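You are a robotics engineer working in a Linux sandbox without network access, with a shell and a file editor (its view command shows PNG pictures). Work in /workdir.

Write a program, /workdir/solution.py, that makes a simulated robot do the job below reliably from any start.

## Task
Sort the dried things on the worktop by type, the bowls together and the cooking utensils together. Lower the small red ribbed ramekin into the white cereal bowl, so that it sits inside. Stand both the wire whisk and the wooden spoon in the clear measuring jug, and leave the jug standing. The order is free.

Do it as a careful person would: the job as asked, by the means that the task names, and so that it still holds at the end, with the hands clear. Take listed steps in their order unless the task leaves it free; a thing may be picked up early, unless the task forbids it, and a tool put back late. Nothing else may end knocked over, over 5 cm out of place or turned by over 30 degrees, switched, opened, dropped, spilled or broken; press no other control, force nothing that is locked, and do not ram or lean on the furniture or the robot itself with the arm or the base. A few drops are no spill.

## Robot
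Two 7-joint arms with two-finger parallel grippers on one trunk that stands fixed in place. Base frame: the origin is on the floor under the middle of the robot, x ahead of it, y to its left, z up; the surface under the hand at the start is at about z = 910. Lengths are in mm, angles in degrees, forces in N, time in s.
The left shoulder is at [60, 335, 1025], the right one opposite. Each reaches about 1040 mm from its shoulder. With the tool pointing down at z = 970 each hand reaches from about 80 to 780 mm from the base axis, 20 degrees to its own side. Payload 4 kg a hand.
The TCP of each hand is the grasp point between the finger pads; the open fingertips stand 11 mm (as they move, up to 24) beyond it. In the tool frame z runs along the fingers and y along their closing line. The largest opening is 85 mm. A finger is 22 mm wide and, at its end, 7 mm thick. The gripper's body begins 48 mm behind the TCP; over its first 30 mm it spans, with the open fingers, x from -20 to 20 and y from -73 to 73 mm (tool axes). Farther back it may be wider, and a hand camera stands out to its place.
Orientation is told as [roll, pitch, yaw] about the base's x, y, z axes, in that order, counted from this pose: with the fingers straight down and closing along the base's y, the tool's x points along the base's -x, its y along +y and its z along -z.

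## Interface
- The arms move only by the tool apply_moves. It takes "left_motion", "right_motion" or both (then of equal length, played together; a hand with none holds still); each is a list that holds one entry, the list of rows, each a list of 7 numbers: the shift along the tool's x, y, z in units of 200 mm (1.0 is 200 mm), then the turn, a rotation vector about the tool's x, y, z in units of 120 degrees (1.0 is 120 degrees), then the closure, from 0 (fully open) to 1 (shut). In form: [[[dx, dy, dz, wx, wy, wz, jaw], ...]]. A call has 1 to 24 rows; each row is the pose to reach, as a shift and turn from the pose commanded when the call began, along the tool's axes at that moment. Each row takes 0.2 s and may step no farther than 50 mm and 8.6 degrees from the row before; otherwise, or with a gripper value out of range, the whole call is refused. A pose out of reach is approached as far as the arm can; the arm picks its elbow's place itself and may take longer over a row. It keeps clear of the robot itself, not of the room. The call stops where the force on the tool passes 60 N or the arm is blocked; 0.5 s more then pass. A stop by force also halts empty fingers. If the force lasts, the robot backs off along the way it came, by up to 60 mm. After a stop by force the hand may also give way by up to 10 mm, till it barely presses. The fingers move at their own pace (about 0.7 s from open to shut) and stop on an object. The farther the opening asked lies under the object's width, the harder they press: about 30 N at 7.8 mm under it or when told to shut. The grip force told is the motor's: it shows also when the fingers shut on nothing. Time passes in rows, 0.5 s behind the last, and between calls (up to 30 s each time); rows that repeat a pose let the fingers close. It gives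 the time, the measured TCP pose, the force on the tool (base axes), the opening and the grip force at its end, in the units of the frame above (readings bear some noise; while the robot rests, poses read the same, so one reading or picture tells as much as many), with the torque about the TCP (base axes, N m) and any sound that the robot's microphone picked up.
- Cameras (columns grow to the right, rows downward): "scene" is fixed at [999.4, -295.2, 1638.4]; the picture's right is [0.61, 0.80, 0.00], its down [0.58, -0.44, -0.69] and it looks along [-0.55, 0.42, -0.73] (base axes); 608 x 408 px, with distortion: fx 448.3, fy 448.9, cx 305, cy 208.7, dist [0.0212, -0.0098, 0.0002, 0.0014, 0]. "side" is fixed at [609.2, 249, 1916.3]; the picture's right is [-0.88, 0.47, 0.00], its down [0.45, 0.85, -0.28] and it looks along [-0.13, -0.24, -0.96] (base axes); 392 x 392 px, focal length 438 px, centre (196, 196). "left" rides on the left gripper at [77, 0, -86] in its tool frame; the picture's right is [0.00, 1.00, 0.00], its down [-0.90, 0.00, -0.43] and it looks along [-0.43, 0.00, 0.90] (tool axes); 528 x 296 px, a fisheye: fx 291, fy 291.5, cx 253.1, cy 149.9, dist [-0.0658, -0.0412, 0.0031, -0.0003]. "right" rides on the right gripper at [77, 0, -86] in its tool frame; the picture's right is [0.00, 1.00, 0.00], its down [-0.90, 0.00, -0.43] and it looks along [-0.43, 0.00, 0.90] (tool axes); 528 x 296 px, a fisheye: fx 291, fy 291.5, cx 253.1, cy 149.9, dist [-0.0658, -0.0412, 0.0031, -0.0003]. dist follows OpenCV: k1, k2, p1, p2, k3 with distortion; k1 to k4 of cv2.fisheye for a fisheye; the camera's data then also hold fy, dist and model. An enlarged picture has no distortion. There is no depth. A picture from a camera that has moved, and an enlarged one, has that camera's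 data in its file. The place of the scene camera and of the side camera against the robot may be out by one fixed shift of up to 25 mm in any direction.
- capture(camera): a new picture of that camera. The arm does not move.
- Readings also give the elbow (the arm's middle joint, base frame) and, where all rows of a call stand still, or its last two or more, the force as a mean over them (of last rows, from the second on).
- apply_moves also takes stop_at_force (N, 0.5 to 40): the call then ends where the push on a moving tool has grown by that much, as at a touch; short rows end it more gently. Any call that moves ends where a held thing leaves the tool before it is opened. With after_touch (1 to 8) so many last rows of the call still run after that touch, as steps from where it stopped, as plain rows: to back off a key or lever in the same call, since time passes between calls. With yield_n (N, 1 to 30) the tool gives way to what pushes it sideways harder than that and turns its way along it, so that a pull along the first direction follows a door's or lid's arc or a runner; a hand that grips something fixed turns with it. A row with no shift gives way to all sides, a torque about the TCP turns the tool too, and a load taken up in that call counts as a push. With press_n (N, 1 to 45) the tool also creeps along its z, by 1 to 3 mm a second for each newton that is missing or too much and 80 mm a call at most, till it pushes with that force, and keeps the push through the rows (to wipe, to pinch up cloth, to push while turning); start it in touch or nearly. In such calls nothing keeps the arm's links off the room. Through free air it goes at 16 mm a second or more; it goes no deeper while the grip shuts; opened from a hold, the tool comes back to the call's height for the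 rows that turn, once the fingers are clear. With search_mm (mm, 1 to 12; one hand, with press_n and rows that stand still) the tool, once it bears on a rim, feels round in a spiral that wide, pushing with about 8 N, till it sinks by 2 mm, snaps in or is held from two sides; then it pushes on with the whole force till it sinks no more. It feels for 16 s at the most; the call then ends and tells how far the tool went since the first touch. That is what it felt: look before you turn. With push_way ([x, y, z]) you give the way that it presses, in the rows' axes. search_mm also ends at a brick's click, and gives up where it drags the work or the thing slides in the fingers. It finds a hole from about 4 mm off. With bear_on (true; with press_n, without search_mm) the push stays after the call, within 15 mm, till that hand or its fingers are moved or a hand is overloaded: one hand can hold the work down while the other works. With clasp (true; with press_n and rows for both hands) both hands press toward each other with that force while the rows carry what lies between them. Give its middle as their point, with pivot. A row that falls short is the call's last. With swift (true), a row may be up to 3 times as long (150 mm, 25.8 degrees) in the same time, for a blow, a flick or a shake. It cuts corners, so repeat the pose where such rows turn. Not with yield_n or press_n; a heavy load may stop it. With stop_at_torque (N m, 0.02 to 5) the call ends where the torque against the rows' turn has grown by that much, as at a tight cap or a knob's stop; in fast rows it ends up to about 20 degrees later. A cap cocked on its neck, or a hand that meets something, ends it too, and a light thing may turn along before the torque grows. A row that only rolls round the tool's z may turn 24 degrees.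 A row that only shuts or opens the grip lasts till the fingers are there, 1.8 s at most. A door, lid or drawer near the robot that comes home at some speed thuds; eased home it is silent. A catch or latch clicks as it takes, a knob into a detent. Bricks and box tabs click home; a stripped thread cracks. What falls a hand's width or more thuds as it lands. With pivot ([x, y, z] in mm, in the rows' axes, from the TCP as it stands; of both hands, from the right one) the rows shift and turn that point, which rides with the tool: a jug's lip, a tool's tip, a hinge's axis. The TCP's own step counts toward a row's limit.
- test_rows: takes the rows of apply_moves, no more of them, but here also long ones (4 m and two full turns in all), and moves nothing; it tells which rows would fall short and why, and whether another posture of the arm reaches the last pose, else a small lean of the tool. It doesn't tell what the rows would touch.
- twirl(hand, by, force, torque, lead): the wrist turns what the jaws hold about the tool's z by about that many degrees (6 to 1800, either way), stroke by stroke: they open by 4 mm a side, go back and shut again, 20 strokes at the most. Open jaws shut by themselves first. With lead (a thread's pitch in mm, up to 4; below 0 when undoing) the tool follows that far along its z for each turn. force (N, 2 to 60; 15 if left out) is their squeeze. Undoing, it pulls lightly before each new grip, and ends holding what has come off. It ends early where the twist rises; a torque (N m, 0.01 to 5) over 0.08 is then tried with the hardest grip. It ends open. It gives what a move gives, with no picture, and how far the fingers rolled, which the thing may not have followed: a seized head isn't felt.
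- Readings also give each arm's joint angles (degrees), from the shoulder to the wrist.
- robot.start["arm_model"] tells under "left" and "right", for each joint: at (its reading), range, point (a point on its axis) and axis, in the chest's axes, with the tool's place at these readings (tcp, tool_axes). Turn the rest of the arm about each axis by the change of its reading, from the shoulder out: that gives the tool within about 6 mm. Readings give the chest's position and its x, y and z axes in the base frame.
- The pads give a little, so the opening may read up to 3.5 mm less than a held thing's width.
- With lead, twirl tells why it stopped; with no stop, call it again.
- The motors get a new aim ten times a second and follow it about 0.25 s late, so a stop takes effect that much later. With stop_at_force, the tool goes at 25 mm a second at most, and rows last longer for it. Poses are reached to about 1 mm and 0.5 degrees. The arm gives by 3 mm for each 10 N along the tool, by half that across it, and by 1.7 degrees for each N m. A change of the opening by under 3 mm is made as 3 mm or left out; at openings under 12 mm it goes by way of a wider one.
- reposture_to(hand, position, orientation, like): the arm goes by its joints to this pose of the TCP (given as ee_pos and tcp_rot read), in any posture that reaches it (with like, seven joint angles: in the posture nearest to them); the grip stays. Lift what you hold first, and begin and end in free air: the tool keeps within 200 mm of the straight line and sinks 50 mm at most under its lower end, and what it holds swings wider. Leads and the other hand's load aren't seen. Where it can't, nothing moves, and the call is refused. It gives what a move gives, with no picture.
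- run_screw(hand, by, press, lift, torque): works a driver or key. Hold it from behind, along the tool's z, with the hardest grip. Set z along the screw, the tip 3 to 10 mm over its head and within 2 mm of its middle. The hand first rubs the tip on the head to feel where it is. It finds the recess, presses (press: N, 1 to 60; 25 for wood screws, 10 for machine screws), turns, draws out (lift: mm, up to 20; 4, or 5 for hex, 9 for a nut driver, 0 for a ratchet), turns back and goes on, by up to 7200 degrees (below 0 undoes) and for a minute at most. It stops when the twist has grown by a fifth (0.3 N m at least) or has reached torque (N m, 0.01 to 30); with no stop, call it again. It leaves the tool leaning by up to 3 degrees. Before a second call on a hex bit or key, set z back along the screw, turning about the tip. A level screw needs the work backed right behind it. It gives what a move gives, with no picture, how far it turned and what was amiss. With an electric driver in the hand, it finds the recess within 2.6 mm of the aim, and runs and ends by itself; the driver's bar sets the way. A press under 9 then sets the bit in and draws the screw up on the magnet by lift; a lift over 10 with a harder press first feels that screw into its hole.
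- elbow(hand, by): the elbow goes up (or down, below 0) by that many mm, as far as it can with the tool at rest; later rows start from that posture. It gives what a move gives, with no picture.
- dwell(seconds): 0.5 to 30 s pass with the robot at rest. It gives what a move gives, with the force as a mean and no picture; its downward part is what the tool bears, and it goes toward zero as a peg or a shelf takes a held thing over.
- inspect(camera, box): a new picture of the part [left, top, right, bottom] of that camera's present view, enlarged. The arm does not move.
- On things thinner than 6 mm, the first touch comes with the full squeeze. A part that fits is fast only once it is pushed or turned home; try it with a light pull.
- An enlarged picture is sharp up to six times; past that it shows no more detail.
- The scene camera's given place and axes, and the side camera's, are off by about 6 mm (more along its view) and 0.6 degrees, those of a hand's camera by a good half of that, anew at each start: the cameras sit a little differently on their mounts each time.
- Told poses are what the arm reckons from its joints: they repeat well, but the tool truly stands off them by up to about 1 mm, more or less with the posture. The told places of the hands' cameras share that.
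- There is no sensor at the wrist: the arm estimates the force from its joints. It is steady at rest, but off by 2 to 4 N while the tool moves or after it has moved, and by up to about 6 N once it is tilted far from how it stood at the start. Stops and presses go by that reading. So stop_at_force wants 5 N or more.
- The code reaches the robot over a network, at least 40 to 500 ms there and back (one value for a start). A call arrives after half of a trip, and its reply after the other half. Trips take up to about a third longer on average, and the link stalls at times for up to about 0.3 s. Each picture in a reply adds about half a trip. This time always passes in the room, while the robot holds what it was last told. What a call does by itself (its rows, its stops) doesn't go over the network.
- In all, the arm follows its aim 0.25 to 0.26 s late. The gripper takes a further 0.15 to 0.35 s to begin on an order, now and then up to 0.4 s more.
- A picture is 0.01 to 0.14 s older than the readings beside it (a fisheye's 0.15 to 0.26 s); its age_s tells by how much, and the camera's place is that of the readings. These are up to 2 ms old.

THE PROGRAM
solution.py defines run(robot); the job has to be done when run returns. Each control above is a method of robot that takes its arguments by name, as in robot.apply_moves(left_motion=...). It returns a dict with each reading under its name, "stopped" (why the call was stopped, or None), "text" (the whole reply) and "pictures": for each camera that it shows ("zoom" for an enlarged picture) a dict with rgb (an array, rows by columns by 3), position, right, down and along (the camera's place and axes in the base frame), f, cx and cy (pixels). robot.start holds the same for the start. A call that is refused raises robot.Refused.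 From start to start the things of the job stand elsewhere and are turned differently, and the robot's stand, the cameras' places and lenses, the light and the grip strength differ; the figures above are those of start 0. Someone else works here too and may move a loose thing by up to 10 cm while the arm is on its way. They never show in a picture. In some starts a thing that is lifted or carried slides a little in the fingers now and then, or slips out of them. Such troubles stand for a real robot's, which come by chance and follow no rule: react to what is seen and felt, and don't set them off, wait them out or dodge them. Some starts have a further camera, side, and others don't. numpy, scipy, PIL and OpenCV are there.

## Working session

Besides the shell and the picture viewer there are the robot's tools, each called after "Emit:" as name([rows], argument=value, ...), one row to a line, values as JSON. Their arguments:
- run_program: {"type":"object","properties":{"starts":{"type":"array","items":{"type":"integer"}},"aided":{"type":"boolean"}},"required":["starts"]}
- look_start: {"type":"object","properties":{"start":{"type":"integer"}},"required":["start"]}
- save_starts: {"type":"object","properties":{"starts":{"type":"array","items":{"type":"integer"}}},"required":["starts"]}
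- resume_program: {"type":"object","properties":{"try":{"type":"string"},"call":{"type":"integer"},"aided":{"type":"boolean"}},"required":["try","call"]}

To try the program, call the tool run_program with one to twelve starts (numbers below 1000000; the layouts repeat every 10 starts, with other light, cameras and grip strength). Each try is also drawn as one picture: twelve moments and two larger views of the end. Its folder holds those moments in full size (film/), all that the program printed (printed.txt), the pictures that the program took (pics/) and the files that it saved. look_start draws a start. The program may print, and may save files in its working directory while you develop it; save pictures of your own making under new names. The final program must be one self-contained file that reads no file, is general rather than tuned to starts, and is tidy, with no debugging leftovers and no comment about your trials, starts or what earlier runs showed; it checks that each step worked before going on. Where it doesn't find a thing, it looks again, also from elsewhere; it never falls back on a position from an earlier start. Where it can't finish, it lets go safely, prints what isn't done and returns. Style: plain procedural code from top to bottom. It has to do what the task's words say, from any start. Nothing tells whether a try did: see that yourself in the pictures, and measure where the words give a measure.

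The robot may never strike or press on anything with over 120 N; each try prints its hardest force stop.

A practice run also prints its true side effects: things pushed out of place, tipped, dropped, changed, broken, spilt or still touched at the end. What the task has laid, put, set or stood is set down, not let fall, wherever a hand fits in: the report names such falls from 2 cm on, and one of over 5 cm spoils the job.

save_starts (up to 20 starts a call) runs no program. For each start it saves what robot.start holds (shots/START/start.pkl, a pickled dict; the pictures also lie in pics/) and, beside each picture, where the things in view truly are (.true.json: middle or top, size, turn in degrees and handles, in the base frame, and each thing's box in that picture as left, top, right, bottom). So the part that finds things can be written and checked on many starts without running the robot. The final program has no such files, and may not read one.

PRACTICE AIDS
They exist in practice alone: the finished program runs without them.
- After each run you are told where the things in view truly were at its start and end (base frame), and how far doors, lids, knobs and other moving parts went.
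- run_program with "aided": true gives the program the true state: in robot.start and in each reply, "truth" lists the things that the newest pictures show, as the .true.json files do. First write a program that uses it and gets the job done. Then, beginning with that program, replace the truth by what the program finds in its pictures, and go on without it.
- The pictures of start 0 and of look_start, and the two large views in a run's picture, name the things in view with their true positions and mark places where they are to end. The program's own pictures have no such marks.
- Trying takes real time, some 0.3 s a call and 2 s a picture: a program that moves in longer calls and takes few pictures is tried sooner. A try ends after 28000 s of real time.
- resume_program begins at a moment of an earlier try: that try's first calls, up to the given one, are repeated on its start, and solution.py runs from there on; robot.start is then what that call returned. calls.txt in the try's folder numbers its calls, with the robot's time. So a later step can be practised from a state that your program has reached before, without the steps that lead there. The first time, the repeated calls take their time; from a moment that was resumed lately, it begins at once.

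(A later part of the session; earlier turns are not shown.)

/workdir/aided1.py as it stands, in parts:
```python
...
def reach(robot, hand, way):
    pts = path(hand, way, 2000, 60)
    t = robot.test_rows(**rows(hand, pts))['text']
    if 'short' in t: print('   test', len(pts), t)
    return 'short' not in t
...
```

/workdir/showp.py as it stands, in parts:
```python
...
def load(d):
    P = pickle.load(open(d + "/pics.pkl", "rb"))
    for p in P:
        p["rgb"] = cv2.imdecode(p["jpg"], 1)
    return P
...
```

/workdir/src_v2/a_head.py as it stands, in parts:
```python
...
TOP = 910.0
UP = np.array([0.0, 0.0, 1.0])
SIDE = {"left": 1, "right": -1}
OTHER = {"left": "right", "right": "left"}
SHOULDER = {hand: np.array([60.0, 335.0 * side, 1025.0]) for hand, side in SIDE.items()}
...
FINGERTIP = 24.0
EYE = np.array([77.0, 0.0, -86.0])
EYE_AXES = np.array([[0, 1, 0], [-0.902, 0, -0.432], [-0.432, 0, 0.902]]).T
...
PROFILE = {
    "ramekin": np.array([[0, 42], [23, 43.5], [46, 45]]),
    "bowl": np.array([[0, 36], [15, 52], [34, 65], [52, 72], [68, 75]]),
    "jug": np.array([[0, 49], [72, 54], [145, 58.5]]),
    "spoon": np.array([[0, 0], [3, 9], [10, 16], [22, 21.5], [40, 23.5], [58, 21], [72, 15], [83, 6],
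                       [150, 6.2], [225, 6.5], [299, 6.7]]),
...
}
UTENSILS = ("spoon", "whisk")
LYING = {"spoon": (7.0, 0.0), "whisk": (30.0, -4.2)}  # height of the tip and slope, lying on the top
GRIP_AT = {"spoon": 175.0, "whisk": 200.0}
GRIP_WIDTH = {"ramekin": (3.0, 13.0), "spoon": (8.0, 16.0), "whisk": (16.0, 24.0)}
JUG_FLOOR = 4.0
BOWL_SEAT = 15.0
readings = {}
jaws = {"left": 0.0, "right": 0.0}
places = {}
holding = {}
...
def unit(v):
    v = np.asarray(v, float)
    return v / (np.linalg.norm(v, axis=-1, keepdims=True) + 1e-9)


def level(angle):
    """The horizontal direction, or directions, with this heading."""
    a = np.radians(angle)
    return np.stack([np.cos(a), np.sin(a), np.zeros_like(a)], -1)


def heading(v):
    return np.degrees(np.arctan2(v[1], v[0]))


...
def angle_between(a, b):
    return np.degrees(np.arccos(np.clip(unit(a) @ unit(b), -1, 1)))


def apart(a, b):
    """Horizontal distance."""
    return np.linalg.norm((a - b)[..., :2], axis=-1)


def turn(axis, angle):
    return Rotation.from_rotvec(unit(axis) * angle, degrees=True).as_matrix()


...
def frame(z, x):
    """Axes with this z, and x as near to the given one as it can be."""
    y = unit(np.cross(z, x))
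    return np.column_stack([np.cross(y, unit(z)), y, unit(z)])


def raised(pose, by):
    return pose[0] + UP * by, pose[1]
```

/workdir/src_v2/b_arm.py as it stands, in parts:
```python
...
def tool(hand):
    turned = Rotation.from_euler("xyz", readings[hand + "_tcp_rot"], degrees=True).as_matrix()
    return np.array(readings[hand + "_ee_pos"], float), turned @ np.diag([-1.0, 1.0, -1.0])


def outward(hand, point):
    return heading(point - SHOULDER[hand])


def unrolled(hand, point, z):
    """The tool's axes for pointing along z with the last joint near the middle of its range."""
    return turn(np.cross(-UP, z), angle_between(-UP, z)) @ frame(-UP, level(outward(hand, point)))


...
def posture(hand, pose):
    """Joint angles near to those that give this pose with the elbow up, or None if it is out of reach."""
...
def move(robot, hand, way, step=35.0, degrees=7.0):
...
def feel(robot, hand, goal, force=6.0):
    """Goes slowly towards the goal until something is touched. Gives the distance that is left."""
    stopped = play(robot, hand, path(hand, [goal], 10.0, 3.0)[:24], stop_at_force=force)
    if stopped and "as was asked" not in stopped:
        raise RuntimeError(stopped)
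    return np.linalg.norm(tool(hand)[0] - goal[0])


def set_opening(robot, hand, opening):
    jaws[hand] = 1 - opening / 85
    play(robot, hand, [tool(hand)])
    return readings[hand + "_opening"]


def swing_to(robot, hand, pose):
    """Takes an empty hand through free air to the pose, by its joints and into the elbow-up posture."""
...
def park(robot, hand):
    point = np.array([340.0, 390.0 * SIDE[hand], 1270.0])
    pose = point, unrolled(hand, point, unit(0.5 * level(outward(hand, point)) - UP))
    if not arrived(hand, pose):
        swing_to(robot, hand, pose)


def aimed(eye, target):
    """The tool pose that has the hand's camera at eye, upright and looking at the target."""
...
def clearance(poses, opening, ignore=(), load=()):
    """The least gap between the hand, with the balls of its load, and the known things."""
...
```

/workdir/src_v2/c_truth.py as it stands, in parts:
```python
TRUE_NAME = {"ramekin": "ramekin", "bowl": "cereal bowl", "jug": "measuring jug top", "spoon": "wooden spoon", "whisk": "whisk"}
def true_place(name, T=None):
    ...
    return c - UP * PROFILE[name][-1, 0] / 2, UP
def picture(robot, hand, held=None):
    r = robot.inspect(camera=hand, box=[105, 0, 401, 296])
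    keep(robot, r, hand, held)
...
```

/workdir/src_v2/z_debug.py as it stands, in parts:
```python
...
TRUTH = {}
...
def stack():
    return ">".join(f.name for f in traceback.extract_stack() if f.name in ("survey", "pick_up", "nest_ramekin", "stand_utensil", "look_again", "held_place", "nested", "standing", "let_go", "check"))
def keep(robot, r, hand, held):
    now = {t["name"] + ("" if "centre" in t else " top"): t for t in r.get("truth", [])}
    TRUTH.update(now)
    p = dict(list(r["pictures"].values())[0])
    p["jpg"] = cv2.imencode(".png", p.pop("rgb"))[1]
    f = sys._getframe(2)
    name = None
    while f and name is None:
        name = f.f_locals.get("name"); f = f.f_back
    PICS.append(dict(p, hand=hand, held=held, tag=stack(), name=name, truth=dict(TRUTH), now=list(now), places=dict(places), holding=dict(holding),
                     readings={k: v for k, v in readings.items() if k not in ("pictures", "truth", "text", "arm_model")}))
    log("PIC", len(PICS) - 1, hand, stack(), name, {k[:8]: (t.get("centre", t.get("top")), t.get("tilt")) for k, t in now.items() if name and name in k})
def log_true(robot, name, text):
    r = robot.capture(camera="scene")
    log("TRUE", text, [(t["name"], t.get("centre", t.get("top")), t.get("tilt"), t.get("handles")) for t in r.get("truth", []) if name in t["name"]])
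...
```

```bash
cd /workdir && python3 - <<'EOF'
import re
a=open('src/a_head.py').read()
a=a.replace('UTENSILS = ("spoon", "whisk")\n','UTENSILS = ("spoon", "whisk")\nHOME = {"ramekin": "bowl", "spoon": "jug", "whisk": "jug"}\n')
open('src/a_head.py','w').write(a)

c=open('src/c_truth.py').read()
i=c.index('def picture(')
c=c[:i]+'''def camera_of(hand):
    point, axes = tool(hand)
    return point + axes @ EYE, axes @ EYE_AXES
def picture(robot, hand, target=None, span=1000.0):
    lens = robot.start["pictures"][hand]
    height, width = lens["rgb"].shape[:2]
    eye, axes = camera_of(hand)
    ray = UP if target is None else axes.T @ (target - eye)
    half = min(lens["f"] * np.arctan2(span, np.linalg.norm(ray)), height / 2)
    middle = [lens["cx"], lens["cy"]] + lens["f"] * np.radians(angle_between(ray, UP)) * unit(ray[:2])
    middle = np.clip(middle, half, [width - half, height - half])
    r = robot.inspect(camera=hand, box=np.r_[middle - half, middle + half].round().astype(int).tolist())
    keep(robot, r, hand, None)
def search(name, views, near=None):
    return true_place(name) if TRUE_NAME[name] in TRUTH else None
def held_place(robot, eye, name, held):
    hand = next(iter(holding))
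    picture(robot, eye)
    if name == "ramekin":
        return held
    return in_tool(hand, true_place(name))
'''
open('src/c_truth.py','w').write(c)
EOF
cat > src/d_job.py <<'EOF'


# Looking

def survey(robot):
    """Looks over the worktop with both hands, from further places as long as a thing is missing."""
    views = []
    for eye_x, eye_y, aim_x, aim_y in ((380, 130, 400, 70), (600, 140, 740, 70), (450, 300, 520, 330), (560, 260, 860, 200)):
        for hand, side in SIDE.items():
            swing_to(robot, hand, aimed(np.array([eye_x, eye_y * side, 1395.0]), np.array([aim_x, aim_y * side, TOP])))
        views += [picture(robot, hand) for hand in SIDE]
        if len(views) >= 4:
            places.clear()
            for name in PROFILE:
                place = search(name, views)
                if place:
                    places[name] = place
            if len(places) == len(PROFILE):
                return


def look_again(robot, hand, name):
    """Updates a standing or lying thing from the hand's camera. Tells how far it has moved, once it rests."""
    before = places[name]
    for _ in range(5):
        last = places[name]
        view = picture(robot, hand, last[0] + UP * 70, 170.0) if name == "jug" else picture(robot, hand)
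        place = search(name, [view], near=last)
        if place:
            places[name] = place
            if shift(name, place, last) < 8:
                return shift(name, place, before)
        readings.update(robot.dwell(seconds=1.0))
    raise RuntimeError(f"lost sight of the {name}")


def shift(name, a, b):
    s = GRIP_AT.get(name, 0.0)
    return np.hypot(apart(a[0] + s * a[1], b[0] + s * b[1]), angle_between(a[1], b[1]))


def at_home(name):
    if name not in places or HOME[name] not in places:
        return False
    foot, axis = places[name]
    return axis[2] > 0.7 and apart(foot, places[HOME[name]][0]) < (20 if name == "ramekin" else 55)


def confirm(robot, name, views):
    places[name] = true_place(name)
    if not at_home(name):
        raise RuntimeError(f"the {name} is not seen in the {HOME[name]}")


# Taking hold

def wall_grip(foot, direction, tilt, side):
    """The pose that pinches the wall of a ramekin at foot, leaning so that it points along the direction."""
    axes = turn(level(direction + 90), -tilt) @ frame(-UP, level(direction))
    tips = foot + level(direction + 90 * side) * 42 + UP * (28 + 5 * np.sin(np.radians(tilt)))
    return tips - FINGERTIP * axes[:, 2], axes


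def handle_grip(name, pitch, roll):
    """The pose that pinches a lying utensil's handle, with the camera towards the handle's end."""
    foot, axis = places[name]
    back = level(heading(axis))
    axes = turn(back, roll) @ turn(np.cross(UP, back), pitch) @ frame(-UP, back)
    middle = foot + GRIP_AT[name] * axis
    lowest = max(middle[2] - 14, TOP + 1.5) + 11 * abs(axes[2, 0]) + 14 * abs(axes[2, 1])
    return middle + axes[:, 2] * ((lowest - middle[2]) / axes[2, 2] - FINGERTIP), axes


def ramekin_plans():
    """Ways to take the ramekin and set it in the bowl, the plainest first: (gap, hand, grip, (tilt, side))."""
    ramekin, bowl = places["ramekin"][0], places["bowl"][0]
    for hand in sorted(SIDE, key=lambda h: apart(bowl, SHOULDER[h])):
        for tilt in (10, 20, 30, 40, 50):
            for side in (SIDE[hand], -SIDE[hand]):
                for swivel in (0, 45, -45, 90, -90):
                    grip = wall_grip(ramekin, outward(hand, ramekin) + swivel, tilt, side)
                    seat = wall_grip(bowl + UP * BOWL_SEAT, outward(hand, bowl), tilt, side)
                    if all(posture(hand, p) for p in (grip, raised(grip, 120), seat, raised(seat, 100))):
                        gap = min(clearance([grip], 40, ["ramekin"]), clearance([seat], 16, ["ramekin", "bowl"]))
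                        yield gap, hand, grip, (tilt, side)


def utensil_plans(name):
    """Ways to take a lying utensil, the plainest first."""
    hands = sorted(SIDE, key=lambda h: apart(places["jug"][0], SHOULDER[h]))
    for pitch, roll in ((0, 0), (15, 0), (0, 12), (0, -12), (-15, 0), (28, 0), (0, 24), (0, -24), (-28, 0)):
        for hand in hands:
            grip = handle_grip(name, pitch, roll)
            if posture(hand, grip) and posture(hand, raised(grip, 120)):
                yield clearance([grip], 45, [name]), hand, grip, None


def plan(name, hands=tuple(SIDE)):
    """The first way with room to spare, or else the one with most room."""
    best = None
    for way in ramekin_plans() if name == "ramekin" else utensil_plans(name):
        if way[1] in hands:
            if way[0] > 10:
                return way[1:]
            if best is None or way[0] > best[0]:
                best = way
    if best is None or best[0] < -12:
        raise RuntimeError(f"no way to take the {name}")
    return best[1:]


def in_tool(hand, place):
    point, axes = tool(hand)
    return axes.T @ (place[0] - point), axes.T @ place[1]


def in_room(hand, held):
    point, axes = tool(hand)
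    return point + axes @ held[0], axes @ held[1]


def rise_to(robot, hand, height):
    if tool(hand)[0][2] < height - 3:
        move(robot, hand, [raised(tool(hand), height - tool(hand)[0][2])], step=25.0)


def pick_up(robot, name):
    """Comes down on the thing in stages, looking at each, and shuts the hand on it."""
    hand, grip, how = plan(name)
    park(robot, OTHER[hand])
    swing_to(robot, hand, raised(grip, 200 if posture(hand, raised(grip, 200)) else 120))
    for _ in range(5):
        jaws[hand] = 0.0
        move(robot, hand, [raised(grip, 120)])
        far = look_again(robot, hand, name) > 25
        hand, grip, how = plan(name, [hand])
        if not far:
            jaws[hand] = 1 - (40 if name == "ramekin" else 45) / 85
            move(robot, hand, [raised(grip, 100), raised(grip, 45)])
            if look_again(robot, hand, name) < 8:
                hand, grip, how = plan(name, [hand])
                move(robot, hand, [raised(grip, 45), raised(grip, 30)])
                if feel(robot, hand, grip, 8.0) < 4 and look_again(robot, hand, name) < 8:
                    break
        rise_to(robot, hand, grip[0][2] + 120)
        hand, grip, how = plan(name, [hand])
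    else:
        raise RuntimeError(f"could not get the fingers round the {name}")
    opening = set_opening(robot, hand, 0.0)
    holding[hand] = [grip]
    if not GRIP_WIDTH[name][0] < opening < GRIP_WIDTH[name][1]:
        raise RuntimeError(f"the fingers shut to {opening} mm on the {name}")
    return hand, how, in_tool(hand, places.pop(name))


def carry(robot, hand, way, step, degrees):
    """Moves with a held thing and notes the way, so that it can be brought back."""
    for pose in way:
        move(robot, hand, [pose], step, degrees)
        holding[hand].append(pose)


# The two kinds of job

def holding_pose(held, foot, axis, direction):
    """The tool pose that brings the held thing to (foot, axis), with the fingers closing across the direction."""
    axes = frame(axis, level(direction + 90)) @ frame(held[1], [0, -1, 0]).T
    return foot - axes @ held[0], axes


def nest_ramekin(robot):
    hand, (tilt, side), held = pick_up(robot, "ramekin")
    carry(robot, hand, [raised(tool(hand), 90)], 18.0, 5.0)
    for _ in range(4):
        bowl = places["bowl"][0]
        seat = wall_grip(bowl + UP * BOWL_SEAT, outward(hand, bowl), tilt, side)
        move(robot, hand, [raised(seat, 75)], 25.0, 5.0)
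        if look_again(robot, hand, "bowl") > 12:
            continue
        bowl = places["bowl"][0]
        seat = holding_pose(held, bowl + UP * BOWL_SEAT, UP, outward(hand, bowl))
        move(robot, hand, [raised(seat, 70), raised(seat, 35)], 20.0)
        if look_again(robot, hand, "bowl") < 8 and feel(robot, hand, raised(seat, -12)) < 22:
            break
        move(robot, hand, [raised(seat, 75)], 20.0)
    else:
        raise RuntimeError("the ramekin would not go down into the bowl")
    set_opening(robot, hand, 17.0)
    del holding[hand]
    move(robot, hand, [raised(seat, 35), raised(seat, 95)], 20.0)
    set_opening(robot, hand, 85.0)
    confirm(robot, "ramekin", [picture(robot, hand)])


def watch_pose(hand, jug, direction, turns):
    """A pose that has the jug and the air over it in view, from the first of these turns off the direction in reach."""
    middle = jug - level(direction) * 40
    for round_by in turns:
        eye = middle + level(direction + SIDE[hand] * round_by) * 400 + UP * 440
        pose = aimed(eye, middle + UP * 255)
        if posture(hand, pose):
            return pose
    raise RuntimeError("no place to watch the jug from")


def stand_utensil(robot, name):
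    hand, _, held = pick_up(robot, name)
    watcher = OTHER[hand]
    carry(robot, hand, [raised(tool(hand), 120)], 18.0, 5.0)
    jug = places["jug"][0]
    direction = outward(hand, jug)
    middle = SHOULDER[hand] + level(direction - 6 * SIDE[hand]) * min(540, apart(jug, SHOULDER[hand]) - 250)
    middle[2] = TOP + 200
    before = holding_pose(held, jug + UP * 175 - level(direction) * 120, UP, direction)
    carry(robot, hand, [(middle, unrolled(hand, middle, -UP)), before], 30.0, 6.0)
    swing_to(robot, watcher, watch_pose(watcher, jug, direction, (110, 120, 130, 100, 140)))
    ahead, aside, lean_ahead, lean_aside, ball = (22, 0, 0.18, 0, 10) if name == "spoon" else (-7, 13, -0.03, -0.5, 28)
    for _ in range(4):
        held = held_place(robot, watcher, name, held)
        look_again(robot, watcher, "jug")
        jug = places["jug"][0]
        direction = outward(hand, jug)
        forward, sideways = level(direction), level(direction + 90 * SIDE[hand])
        over = jug + forward * min(ahead, 15)
        move(robot, hand, [holding_pose(held, over + UP * 170, UP, direction)], 25.0, 5.0)
        seen = held_place(robot, watcher, name, held)
        if look_again(robot, watcher, "jug") > 8 or np.linalg.norm(seen[0] - held[0]) > 12:
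            held = seen
            continue
        lean = unit(UP + forward * lean_ahead * 0.5)
        down = holding_pose(held, jug + UP * JUG_FLOOR + forward * ahead, lean, direction)
        move(robot, hand, [holding_pose(held, over + UP * 130, UP, direction), raised(down, 40)], 20.0)
        if feel(robot, hand, raised(down, -15)) < 27:
            break
        move(robot, hand, [raised(down, 40), holding_pose(held, over + UP * 170, UP, direction)], 20.0)
    else:
        raise RuntimeError(f"the {name} would not go down into the jug")
    centre = in_room(hand, held)[0] + lean * ball + UP * 3 + sideways * aside
    lean = unit(UP + forward * lean_ahead + sideways * lean_aside)
    move(robot, hand, [raised(tool(hand), 3), holding_pose(held, centre - lean * ball, lean, direction)], degrees=3.0)
    log_true(robot, name, "before release")
    set_opening(robot, hand, 48.0)
    del holding[hand]
    point, axes = tool(hand)
    point = point - axes[:, 2] * 60
    move(robot, hand, [(point, axes), (point - forward * 50 + UP * 110, axes)], 20.0)
    set_opening(robot, hand, 85.0)
    swing_to(robot, hand, watch_pose(hand, jug, direction, (180, 170, 160, 150, 140)))
    confirm(robot, name, [picture(robot, h, jug + UP * 140, 220.0) for h in SIDE])


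def let_go(robot, hand):
    """Sets down what the hand still holds, where it was taken, and lifts the hand clear."""
    way = holding.pop(hand, None)
    if way:
        if readings[hand + "_opening"] > 2.5 and tool(hand)[0][2] > way[0][0][2] + 5:
            rise_to(robot, hand, way[-1][0][2])
            move(robot, hand, [*way[:0:-1], raised(way[0], 40)], 25.0, 5.0)
            feel(robot, hand, way[0], 8.0)
        set_opening(robot, hand, 40.0)
    rise_to(robot, hand, TOP + 200)
    set_opening(robot, hand, 85.0)


def run(robot):
    readings.update(robot.start)
    tries = dict.fromkeys(HOME, 0)
    for _ in range(10):
        try:
            for hand in SIDE:
                if hand in holding or jaws[hand] or tool(hand)[0][2] < TOP + 150:
                    let_go(robot, hand)
            survey(robot)
            to_do = [name for name in HOME if {name, HOME[name]} <= set(places) and not at_home(name) and tries[name] < 4]
            if not to_do:
                break
            for name in to_do:
                tries[name] += 1
                if name == "ramekin":
                    nest_ramekin(robot)
                else:
                    stand_utensil(robot, name)
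        except (RuntimeError, robot.Refused) as trouble:
            print(f"Starting afresh: {trouble}")
    for name in HOME:
        if not at_home(name):
            print(f"Not done: the {name} is not seen in the {HOME[name]}.")
    for hand in SIDE:
        park(robot, hand)
EOF
python3 - <<'EOF'
z=open('/workdir/src/z_debug.py').read()
z=z.replace('"nested", "standing", "let_go", "check"','"confirm", "let_go"')
z=z.replace('''    p["jpg"] = cv2.imencode(".png", p.pop("rgb"))[1]
    f = sys._getframe(2)''','''    p["jpg"] = cv2.imencode(".png", p.pop("rgb"))[1]
    f = sys._getframe(2)
    held = None
    g = f
    while g and held is None:
        held = g.f_locals.get("held"); g = g.f_back''')
z=z.replace('holding=dict(holding)','holding=list(holding)')
open('/workdir/src/z_debug.py','w').write(z)
EOF
cat src/a_head.py src/b_arm.py src/c_truth.py src/d_job.py src/z_debug.py > solution.py && python3 -c "import solution"
```

```text
(no output)
```

Emit:
run_program(starts=[13,14,15,16,17,18,19,20,21,22,6,11], aided=true)

```text
start 13: the program ran to its end; ended at 221 s after 97 calls; force stops 0; side effects: none; picture: runs/006_start13/film.png
truly, at the start (base frame, mm): ramekin middle [579.0, 174.0, 933.0], turned -47.0 degrees; cereal bowl middle [831.0, 196.0, 944.0], turned 161.0 degrees; whisk middle [447.0, -58.0, 937.0], turned -13.0 degrees; measuring jug top [762.0, -107.0, 914.0], turned 50.0 degrees; wooden spoon middle [386.0, 45.0, 918.0], turned -178.0 degrees; checked tea towel middle [599.0, 546.0, 911.0], its own corners [[264.0, 780.0, 911.0], [268.0, 317.0, 912.0], [930.0, 309.0, 911.0], [925.0, 771.0, 911.0]], 100% lying open
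truly, at the end (base frame, mm): ramekin middle [829.0, 198.0, 949.0], turned -44.0 degrees; cereal bowl middle [829.0, 197.0, 944.0], turned 161.0 degrees; whisk middle [746.0, -78.0, 1037.0], turned -54.0 degrees; measuring jug top [767.0, -106.0, 914.0], turned 52.0 degrees; wooden spoon middle [815.0, -92.0, 1061.0], turned -160.0 degrees
truly, parts that move: soap pump slides from 0 (shut) to 13 (open) mm: -0 at the start, -0 to -0 on the way, -0 at the end; top left unit drawer slides from 0 (shut) to 555 (open) mm: 0 at the start, 0 to 0 on the way, 0 at the end; spray bottle trigger turns from 0 (shut) to 20 (open) degrees: -0 at the start, -0 to -0 on the way, -0 at the end; tap spout turns from 0 (shut) to 60 (open) degrees: 0 at the start, 0 to 0 on the way, 0 at the end

start 14: the program ran to its end; ended at 236 s after 105 calls; force stops 0; side effects: none; picture: runs/006_start14/film.png
truly, at the start (base frame, mm): ramekin middle [498.0, 197.0, 933.0], turned -154.0 degrees; cereal bowl middle [686.0, 112.0, 944.0], turned -156.0 degrees; whisk middle [390.0, -135.0, 937.0], turned -2.0 degrees; measuring jug top [804.0, -110.0, 914.0], turned 178.0 degrees; wooden spoon middle [418.0, 61.0, 918.0], turned -9.0 degrees
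truly, at the end (base frame, mm): ramekin middle [687.0, 113.0, 949.0], turned -155.0 degrees; cereal bowl middle [686.0, 112.0, 944.0], turned -156.0 degrees; whisk middle [781.0, -83.0, 1037.0], turned -56.0 degrees; measuring jug top [804.0, -110.0, 914.0], turned 178.0 degrees; wooden spoon middle [865.0, -113.0, 1059.0], turned 167.0 degrees
truly, parts that move: soap pump slides from 0 (shut) to 13 (open) mm: -0 at the start, -0 to -0 on the way, -0 at the end; top left unit drawer slides from 0 (shut) to 555 (open) mm: 0 at the start, 0 to 0 on the way, 0 at the end; second left unit drawer slides from 0 (shut) to 555 (open) mm: 0 at the start, 0 to 0 on the way, 0 at the end; crockery cupboard door turns from 0 (shut) to 108 (open) degrees: 0 at the start, 0 to 0 on the way, 0 at the end

start 15: the program ran to its end; ended at 278 s after 126 calls; force stops 0; side effects: none; picture: runs/006_start15/film.png
truly, at the start (base frame, mm): ramekin middle [551.0, -20.0, 933.0], turned -34.0 degrees; cereal bowl middle [754.0, 128.0, 944.0], turned -13.0 degrees; whisk middle [430.0, -170.0, 937.0], turned 0.0 degrees; measuring jug top [754.0, -85.0, 914.0], turned -143.0 degrees; wooden spoon middle [377.0, 95.0, 918.0], turned -89.0 degrees
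truly, at the end (base frame, mm): ramekin middle [753.0, 130.0, 949.0], turned -15.0 degrees; cereal bowl middle [754.0, 128.0, 944.0], turned -12.0 degrees; whisk middle [730.0, -59.0, 1036.0], turned -50.0 degrees; measuring jug top [754.0, -85.0, 914.0], turned -143.0 degrees; wooden spoon middle [803.0, -48.0, 1058.0], turned -127.0 degrees
truly, parts that move: soap pump slides from 0 (shut) to 13 (open) mm: -0 at the start, -0 to -0 on the way, -0 at the end; top left unit drawer slides from 0 (shut) to 555 (open) mm: 0 at the start, 0 to 0 on the way, 0 at the end; crockery cupboard door turns from 0 (shut) to 108 (open) degrees: 0 at the start, 0 to 0 on the way, 0 at the end; tap spout turns from 0 (shut) to 60 (open) degrees: 0 at the start, 0 to 0 on the way, 0 at the end
Starting afresh: stopped in row 6 (right hand): the held thing left the tool; the commanded pose is now the measured one

start 16: the program ran to its end; ended at 194 s after 102 calls; force stops 0; side effects: none; picture: runs/006_start16/film.png
truly, at the start (base frame, mm): ramekin middle [409.0, -2.0, 933.0], turned 153.0 degrees; cereal bowl middle [638.0, 92.0, 944.0], turned 56.0 degrees; whisk middle [480.0, -219.0, 937.0], turned 0.0 degrees; measuring jug top [886.0, -33.0, 914.0], turned 93.0 degrees; wooden spoon middle [405.0, -149.0, 918.0], turned 1.0 degrees
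truly, at the end (base frame, mm): ramekin middle [638.0, 93.0, 949.0], turned 173.0 degrees; cereal bowl middle [638.0, 92.0, 944.0], turned 56.0 degrees; whisk middle [865.0, -6.0, 1038.0], turned -54.0 degrees; measuring jug top [886.0, -33.0, 914.0], turned 93.0 degrees; wooden spoon middle [933.0, -15.0, 1062.0], turned -156.0 degrees
truly, parts that move: top left unit drawer slides from 0 (shut) to 555 (open) mm: 0 at the start, 0 to 0 on the way, 0 at the end; crockery cupboard door turns from 0 (shut) to 108 (open) degrees: 0 at the start, 0 to 0 on the way, 0 at the end; soap pump slides from 0 (shut) to 13 (open) mm: -0 at the start, -0 to -0 on the way, -0 at the end

start 17: the program ran to its end; ended at 583 s after 210 calls; force stops 0; side effects: none; picture: runs/006_start17/film.png
truly, at the start (base frame, mm): ramekin middle [559.0, 114.0, 933.0], turned -6.0 degrees; cereal bowl middle [786.0, 83.0, 944.0], turned 89.0 degrees; whisk middle [430.0, -234.0, 937.0], turned 0.0 degrees; measuring jug top [792.0, -178.0, 914.0], turned -141.0 degrees; wooden spoon middle [573.0, -38.0, 918.0], turned -2.0 degrees; measuring jug middle [781.0, -187.0, 982.0], turned -141.0 degrees
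truly, at the end (base frame, mm): ramekin middle [785.0, 87.0, 949.0], turned -3.0 degrees; cereal bowl middle [785.0, 84.0, 944.0], turned 89.0 degrees; whisk middle [429.0, -236.0, 937.0], turned -1.0 degrees; measuring jug top [795.0, -178.0, 914.0], turned -140.0 degrees; wooden spoon middle [845.0, -166.0, 1060.0], turned -165.0 degrees; checked tea towel middle [599.0, 446.0, 911.0], its own corners [[264.0, 680.0, 911.0], [268.0, 217.0, 912.0], [930.0, 209.0, 911.0], [925.0, 671.0, 911.0]], 100% lying open
truly, parts that move: soap pump slides from 0 (shut) to 13 (open) mm: -0 at the start, -0 to -0 on the way, -0 at the end; top left unit drawer slides from 0 (shut) to 555 (open) mm: 0 at the start, 0 to 0 on the way, 0 at the end; spray bottle trigger turns from 0 (shut) to 20 (open) degrees: -0 at the start, -0 to -0 on the way, -0 at the end; food waste caddy lid turns from 0 (shut) to 108 (open) degrees: -0 at the start, -0 to -0 on the way, -0 at the end
Starting afresh: the right hand fell short
Starting afresh: the right hand fell short
Starting afresh: stopped in row 8 (right hand): the arm was blocked (forearm on something outside); the commanded pose is now the measured one
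Starting afresh: stopped in row 8 (right hand): the arm was blocked (forearm on something outside); the commanded pose is now the measured one
Not done: the whisk is not seen in the jug.

start 18: the program ran to its end; ended at 223 s after 103 calls; force stops 0; side effects: none; picture: runs/006_start18/film.png
truly, at the start (base frame, mm): ramekin middle [542.0, 33.0, 933.0], turned 82.0 degrees; cereal bowl middle [786.0, 170.0, 944.0], turned 79.0 degrees; whisk middle [464.0, -163.0, 937.0], turned -18.0 degrees; measuring jug top [756.0, -90.0, 914.0], turned 40.0 degrees; wooden spoon middle [393.0, 104.0, 918.0], turned 105.0 degrees; checked tea towel middle [549.0, 496.0, 911.0], its own corners [[214.0, 730.0, 911.0], [218.0, 267.0, 912.0], [880.0, 259.0, 911.0], [875.0, 721.0, 911.0]], 100% lying open
truly, at the end (base frame, mm): ramekin middle [786.0, 171.0, 949.0], turned 108.0 degrees; cereal bowl middle [786.0, 170.0, 944.0], turned 79.0 degrees; whisk middle [737.0, -64.0, 1037.0], turned -53.0 degrees; measuring jug top [758.0, -92.0, 914.0], turned 43.0 degrees; wooden spoon middle [806.0, -75.0, 1061.0], turned -159.0 degrees; checked tea towel middle [549.0, 496.0, 911.0], its own corners [[214.0, 730.0, 911.0], [218.0, 267.0, 912.0], [880.0, 259.0, 911.0], [875.0, 721.0, 911.0]], 100% lying open
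truly, parts that move: soap pump slides from 0 (shut) to 13 (open) mm: -0 at the start, -0 to -0 on the way, -0 at the end; spray bottle trigger turns from 0 (shut) to 20 (open) degrees: -0 at the start, -0 to -0 on the way, -0 at the end; tap spout turns from 0 (shut) to 60 (open) degrees: 0 at the start, 0 to 0 on the way, 0 at the end

start 19: the program ran to its end; ended at 186 s after 97 calls; force stops 0; side effects: none; picture: runs/006_start19/film.png
truly, at the start (base frame, mm): ramekin middle [321.0, 195.0, 933.0], turned -56.0 degrees; cereal bowl middle [604.0, 135.0, 944.0], turned 26.0 degrees; whisk middle [479.0, -121.0, 937.0], turned 177.0 degrees; measuring jug top [793.0, -66.0, 914.0], turned -19.0 degrees; wooden spoon middle [440.0, -20.0, 918.0], turned 0.0 degrees; checked tea towel middle [599.0, 496.0, 911.0], its own corners [[264.0, 730.0, 911.0], [268.0, 267.0, 912.0], [930.0, 259.0, 911.0], [925.0, 721.0, 911.0]], 100% lying open
truly, at the end (base frame, mm): ramekin middle [603.0, 137.0, 949.0], turned -50.0 degrees; cereal bowl middle [603.0, 135.0, 944.0], turned 26.0 degrees; whisk middle [771.0, -39.0, 1037.0], turned -51.0 degrees; measuring jug top [796.0, -65.0, 914.0], turned -20.0 degrees; wooden spoon middle [844.0, -47.0, 1061.0], turned -153.0 degrees
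truly, parts that move: soap pump slides from 0 (shut) to 13 (open) mm: -0 at the start, -0 to -0 on the way, -0 at the end; top left unit drawer slides from 0 (shut) to 555 (open) mm: 0 at the start, 0 to 0 on the way, 0 at the end; crockery cupboard door turns from 0 (shut) to 108 (open) degrees: 0 at the start, 0 to 0 on the way, 0 at the end

start 20: the program ran to its end; ended at 210 s after 106 calls; force stops 0; side effects: none; picture: runs/006_start20/film.png
truly, at the start (base frame, mm): ramekin middle [486.0, 213.0, 933.0], turned -26.0 degrees; cereal bowl middle [747.0, 211.0, 944.0], turned -73.0 degrees; whisk middle [375.0, -59.0, 937.0], turned 172.0 degrees; measuring jug top [737.0, -44.0, 914.0], turned -86.0 degrees; wooden spoon middle [457.0, 94.0, 918.0], turned -4.0 degrees; measuring jug middle [738.0, -59.0, 982.0], turned -86.0 degrees
truly, at the end (base frame, mm): ramekin middle [746.0, 213.0, 949.0], turned -22.0 degrees; cereal bowl middle [746.0, 211.0, 944.0], turned -73.0 degrees; whisk middle [719.0, -15.0, 1037.0], turned -52.0 degrees; measuring jug top [742.0, -42.0, 914.0], turned -88.0 degrees; wooden spoon middle [789.0, -20.0, 1061.0], turned -148.0 degrees
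truly, parts that move: soap pump slides from 0 (shut) to 13 (open) mm: -0 at the start, -0 to -0 on the way, -0 at the end; top left unit drawer slides from 0 (shut) to 555 (open) mm: 0 at the start, 0 to 0 on the way, 0 at the end; spray bottle trigger turns from 0 (shut) to 20 (open) degrees: -0 at the start, -0 to -0 on the way, -0 at the end; crockery cupboard door turns from 0 (shut) to 108 (open) degrees: 0 at the start, 0 to 0 on the way, 0 at the end; tap spout turns from 0 (shut) to 60 (open) degrees: 0 at the start, 0 to 0 on the way, 0 at the end

start 21: the program ran to its end; ended at 348 s after 142 calls; force stops 0; side effects: none; picture: runs/006_start21/film.png
truly, at the start (base frame, mm): ramekin middle [338.0, 134.0, 933.0], turned 62.0 degrees; cereal bowl middle [682.0, 82.0, 944.0], turned 149.0 degrees; whisk middle [430.0, -187.0, 937.0], turned 0.0 degrees; measuring jug top [756.0, -149.0, 914.0], turned -44.0 degrees; wooden spoon middle [440.0, -67.0, 918.0], turned 0.0 degrees; measuring jug middle [766.0, -159.0, 982.0], turned -44.0 degrees
truly, at the end (base frame, mm): ramekin middle [683.0, 83.0, 949.0], turned 78.0 degrees; cereal bowl middle [682.0, 82.0, 944.0], turned 149.0 degrees; whisk middle [720.0, -123.0, 1031.0], turned -43.0 degrees; measuring jug top [756.0, -148.0, 914.0], turned -45.0 degrees; wooden spoon middle [805.0, -135.0, 1062.0], turned -157.0 degrees
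truly, parts that move: soap pump slides from 0 (shut) to 13 (open) mm: -0 at the start, -0 to -0 on the way, -0 at the end; top left unit drawer slides from 0 (shut) to 555 (open) mm: 0 at the start, 0 to 0 on the way, 0 at the end; crockery cupboard door turns from 0 (shut) to 108 (open) degrees: 0 at the start, 0 to 0 on the way, 0 at the end; tap spout turns from 0 (shut) to 60 (open) degrees: 0 at the start, 0 to 0 on the way, 0 at the end
Starting afresh: stopped in row 5 (right hand): the held thing left the tool; the commanded pose is now the measured one
Starting afresh: stopped in row 6 (right hand): the held thing left the tool; the commanded pose is now the measured one

start 22: the program ran to its end; ended at 199 s after 96 calls; force stops 0; side effects: none; picture: runs/006_start22/film.png
truly, at the start (base frame, mm): ramekin middle [400.0, 201.0, 933.0], turned -91.0 degrees; cereal bowl middle [861.0, 158.0, 944.0], turned 168.0 degrees; whisk middle [537.0, -82.0, 937.0], turned -172.0 degrees; measuring jug top [807.0, -126.0, 914.0], turned 49.0 degrees; wooden spoon middle [399.0, 51.0, 918.0], turned 170.0 degrees
truly, at the end (base frame, mm): ramekin middle [862.0, 162.0, 949.0], turned -131.0 degrees; cereal bowl middle [860.0, 158.0, 944.0], turned 169.0 degrees; whisk middle [791.0, -96.0, 1037.0], turned -56.0 degrees; measuring jug top [812.0, -125.0, 914.0], turned 50.0 degrees; wooden spoon middle [861.0, -116.0, 1061.0], turned -166.0 degrees
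truly, parts that move: soap pump slides from 0 (shut) to 13 (open) mm: -0 at the start, -0 to -0 on the way, -0 at the end; top left unit drawer slides from 0 (shut) to 555 (open) mm: 0 at the start, 0 to 0 on the way, 0 at the end; second left unit drawer slides from 0 (shut) to 555 (open) mm: 0 at the start, 0 to 0 on the way, 0 at the end; spray bottle trigger turns from 0 (shut) to 20 (open) degrees: -0 at the start, -0 to -0 on the way, -0 at the end; crockery cupboard door turns from 0 (shut) to 108 (open) degrees: 0 at the start, 0 to 0 on the way, 0 at the end

start 6: the program ran to its end; ended at 270 s after 127 calls; force stops 0; side effects: none; picture: runs/006_start6/film.png
truly, at the start (base frame, mm): ramekin middle [409.0, -2.0, 933.0], turned 153.0 degrees; cereal bowl middle [638.0, 92.0, 944.0], turned 56.0 degrees; whisk middle [480.0, -219.0, 937.0], turned 0.0 degrees; measuring jug top [886.0, -33.0, 914.0], turned 93.0 degrees; wooden spoon middle [405.0, -149.0, 918.0], turned 1.0 degrees
truly, at the end (base frame, mm): ramekin middle [639.0, 92.0, 949.0], turned 180.0 degrees; cereal bowl middle [638.0, 92.0, 944.0], turned 56.0 degrees; whisk middle [864.0, -7.0, 1038.0], turned -53.0 degrees; measuring jug top [886.0, -33.0, 914.0], turned 93.0 degrees; wooden spoon middle [934.0, -17.0, 1062.0], turned -152.0 degrees
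truly, parts that move: top left unit drawer slides from 0 (shut) to 555 (open) mm: 0 at the start, 0 to 0 on the way, 0 at the end; crockery cupboard door turns from 0 (shut) to 108 (open) degrees: 0 at the start, 0 to 0 on the way, 0 at the end; soap pump slides from 0 (shut) to 13 (open) mm: -0 at the start, -0 to -0 on the way, -0 at the end
Starting afresh: stopped in row 6 (right hand): the held thing left the tool; the commanded pose is now the measured one

start 11: the program ran to its end; ended at 213 s after 105 calls; force stops 0; side effects: none; picture: runs/006_start11/film.png
truly, at the start (base frame, mm): ramekin middle [338.0, 134.0, 933.0], turned 62.0 degrees; cereal bowl middle [682.0, 82.0, 944.0], turned 149.0 degrees; whisk middle [430.0, -187.0, 937.0], turned 0.0 degrees; measuring jug top [756.0, -149.0, 914.0], turned -44.0 degrees; wooden spoon middle [440.0, -67.0, 918.0], turned 0.0 degrees
truly, at the end (base frame, mm): ramekin middle [683.0, 83.0, 949.0], turned 78.0 degrees; cereal bowl middle [682.0, 82.0, 944.0], turned 149.0 degrees; whisk middle [726.0, -120.0, 1032.0], turned -45.0 degrees; measuring jug top [761.0, -146.0, 914.0], turned -47.0 degrees; wooden spoon middle [810.0, -135.0, 1061.0], turned -166.0 degrees
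truly, parts that move: soap pump slides from 0 (shut) to 13 (open) mm: -0 at the start, -0 to -0 on the way, -0 at the end; top left unit drawer slides from 0 (shut) to 555 (open) mm: 0 at the start, 0 to 0 on the way, 0 at the end; crockery cupboard door turns from 0 (shut) to 108 (open) degrees: 0 at the start, 0 to 0 on the way, 0 at the end; tap spout turns from 0 (shut) to 60 (open) degrees: 0 at the start, 0 to 0 on the way, 0 at the end
```

```bash
cd /workdir && grep -n "" runs/006_start17/log.txt | sed -n '76,112p' | cut -c1-220; grep -n "block" runs/006_start17/log.txt | cut -c1-220
```

```text
76: 192.6 apply right t=196.0 [779.5, -180.8, 1278.3] [59, 55, 93, 103, -160, 56, 101] op 20.0 24.9  
77: 196.0 PIC 24 left stand_utensil>held_place whisk {'whisk': ([788.0, -179.0, 1223.0], 99)}
78: 196.0 PIC 25 left stand_utensil>look_again jug {'measurin': ([784.0, -187.0, 982.0], 0)}
79: 196.0 apply right t=199.9 [777.2, -181.5, 1167.9] [57, 78, 97, 110, -176, 66, 91] op 20.0 24.6  ['right hand out of reach, approached as far as the arm can: row 7 (row 7: joint 5 at its end (1 is at the shoulder); sh
80: 199.9 apply right t=201.7 [774.6, -180.4, 1164.9] [53, 95, 116, 111, -175, 68, 65] op 20.0 25.0  ['right hand out of reach, approached as far as the arm can: row 1 (row 1: joint 5 at its end (1 is at the shoulder); s
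81: 201.7 apply right t=203.6 [776.8, -181.8, 1281.4] [52, 81, 123, 103, -161, 68, 61] op 20.0 24.4  ['the right forearm leant on something, up to 21 N']
82: 203.6 apply right t=208.8 [554.5, -182.5, 1137.6] [62, 45, 107, 73, -58, 102, 41] op 20.0 24.3  
83: 208.8 apply right t=213.8 [451.0, -208.9, 1081.5] [64, 22, 70, 86, -21, 87, 107] op 20.0 24.4  
84: 213.8 apply right t=218.7 [373.9, -236.0, 976.1] [63, 10, 54, 114, -9, 61, 175] op 20.0 25.3  
85: 218.7 apply right t=221.2 [373.5, -235.7, 936.3] [51, 12, 40, 118, -10, 53, 175] op 20.0 24.9  
86: 221.2 apply right t=222.9 [373.5, -235.8, 936.3] [51, 12, 40, 118, -10, 53, 175] op 40.0 0.1  
87: 222.9 apply right t=225.2 [373.9, -236.5, 1109.8] [53, 1, 37, 94, 0, 85, 165] op 40.0 0.1  
88: 225.2 apply right t=227.6 [374.0, -236.5, 1109.8] [52, 1, 37, 94, -1, 85, 165] op 85.3 0.1  
89: 227.6 repos left t=235.0 [354.0, 127.2, 1282.7] [34, -13, -3, 82, 3, 80, -18] op 85.3 0.1  
90: 235.0 repos right t=245.3 [354.0, -127.0, 1282.6] [38, -13, 0, 82, 4, 81, -19] op 85.3 0.1  
91: 245.3 PIC 26 left survey whisk {'whisk': ([430.0, -235.0, 937.0], 0)}
92: 245.3 PIC 27 right survey whisk {'whisk': ([430.0, -235.0, 937.0], 0)}
93: 245.3 repos left t=249.1 [600.5, 131.3, 1279.5] [25, 8, 5, 70, 1, 59, -8] op 85.3 0.1  
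94: 249.1 repos right t=251.5 [600.7, -131.5, 1279.9] [22, 8, 1, 71, 2, 59, -10] op 85.3 0.0  
95: 251.5 PIC 28 left survey whisk {'whisk': ([430.0, -235.0, 937.0], 0)}
96: 251.5 PIC 29 right survey whisk {'whisk': ([430.0, -235.0, 937.0], 0)}
97: 251.5 repos left t=255.5 [339.4, 389.9, 1270.1] [-11, -20, 1, 86, 0, 87, 1] op 85.3 0.0  
98: 255.5 repos right t=265.3 [374.0, -235.5, 1135.9] [8, 2, -9, 88, 0, 90, 163] op 85.3 0.0  
99: 265.3 apply right t=266.8 [373.9, -236.5, 1055.0] [8, 4, -9, 101, 1, 75, 163] op 85.3 0.2  
100: 266.8 PIC 30 right stand_utensil>pick_up>look_again whisk {'whisk': ([430.0, -235.0, 937.0], 0)}
101: 266.8 apply right t=268.9 [373.0, -235.4, 980.9] [8, 8, -10, 112, 2, 61, 162] op 45.2 0.1  
102: 268.9 PIC 31 right stand_utensil>pick_up>look_again whisk {'whisk': ([430.0, -235.0, 937.0], 0)}
103: 268.9 apply right t=270.9 [374.3, -235.9, 965.3] [8, 9, -10, 113, 1, 58, 162] op 45.2 0.0  
104: 270.9 apply right t=273.2 [373.8, -236.4, 936.3] [8, 11, -10, 117, 2, 52, 161] op 45.2 0.0  
105: 273.2 PIC 32 right stand_utensil>pick_up>look_again whisk {'whisk': ([430.0, -235.0, 937.0], 0)}
106: 273.2 apply right t=276.1 [374.0, -236.4, 936.7] [8, 11, -10, 117, 2, 52, 161] op 20.0 25.3  
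107: 276.1 apply right t=278.4 [373.9, -236.6, 1056.7] [7, 4, -10, 101, 0, 76, 163] op 20.0 24.9  
108: 278.4 apply right t=282.2 [455.5, -207.0, 1083.1] [15, 14, -3, 83, 1, 82, 81] op 20.0 24.9  
109: 282.2 apply right t=285.9 [536.9, -180.3, 1109.4] [24, 26, 13, 61, -6, 94, 5] op 20.0 24.9  
110: 285.9 apply right t=292.9 [666.6, -205.9, 1285.1] [74, 46, 108, 120, -144, 62, 102] op 20.0 24.8  
111: 292.9 repos left t=301.2 [583.2, 74.3, 1275.0] [-39, 14, -50, 112, 67, -46, -58] op 85.3 0.0  
112: 301.2 PIC 33 left stand_utensil>held_place whisk {'whisk': ([671.0, -206.0, 1229.0], 94)}
155: 413.0 apply right t=418.8 [775.9, -187.2, 1206.9] [49, 95, 124, 109, -172, 69, 55] op 20.0 24.5 stopped in row 8 (right hand): the arm was blocked (forearm on something ou ['the right forearm leant on something, up 
192: 520.9 apply right t=526.6 [774.5, -185.4, 1184.6] [52, 95, 119, 110, -175, 68, 61] op 20.0 25.2 stopped in row 8 (right hand): the arm was blocked (forearm on something ou ['the right forearm leant on something, up 
```

```bash
cd /workdir && cat > troubles.py <<'EOF'
import sys, glob, pickle, numpy as np
import solution_ref as S
for d in sys.argv[1:]:
    P = pickle.load(open(d + "/pics.pkl", "rb"))
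    out = []
    last = {}
    for i, p in enumerate(P):
        T = p["truth"]
        for n in S.PROFILE:
            if S.TRUE_NAME[n] not in p["now"]: continue
            pl = S.true_place(n, T)
            if p["holding"] and n == p["name"] or (p["holding"] and n == "ramekin" and "nest" in p["tag"]) or (p["holding"] and n not in p["places"]):
                h = p["holding"][0]
                S.readings.update(p["readings"])
                ht = S.in_tool(h, pl)
                if n == "ramekin":
                    c = S.in_tool(h, (np.array(T["ramekin"]["centre"]), S.UP))[0]
                    out.append(f"  {i} held ramekin centre in tool {np.round(c)} tilt {T['ramekin']['tilt']}")
                elif n == p["name"]:
                    g = ht[0] + S.GRIP_AT[n] * ht[1]
                    out.append(f"  {i} held {n} grip pt {np.round(g)} pivot {np.degrees(np.arctan2(-ht[1][2], ht[1][0])):.0f}")
                last.pop(n, None)
                continue
            if n in last and np.linalg.norm(last[n][0] - pl[0]) > 9 and pl[1][2] < 0.5 + (n not in S.UTENSILS):
                out.append(f"  {i} MOVED {n} by {np.round(pl[0] - last[n][0])} turn {S.angle_between(pl[1], last[n][1]):.0f} [{p['tag'][-22:]} {p['name']}]")
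            last[n] = pl
    o2 = []
    for o in out:
        if not o2 or o2[-1].split(None,1)[1] != o.split(None,1)[1]: o2.append(o)
    print(d, "grip", max(p["readings"]["left_grip_force"] for p in P), "|".join(o2))
EOF
cat src/a_head.py src/b_arm.py src/c_truth.py src/d_job.py > solution_ref.py; python3 troubles.py runs/006_*
```

```text
Traceback (most recent call last):
  File "/workdir/troubles.py", line 20, in <module>
    g = ht[0] + S.GRIP_AT[n] * ht[1]
                ~~~~~~~~~^^^
KeyError: 'bowl'
```

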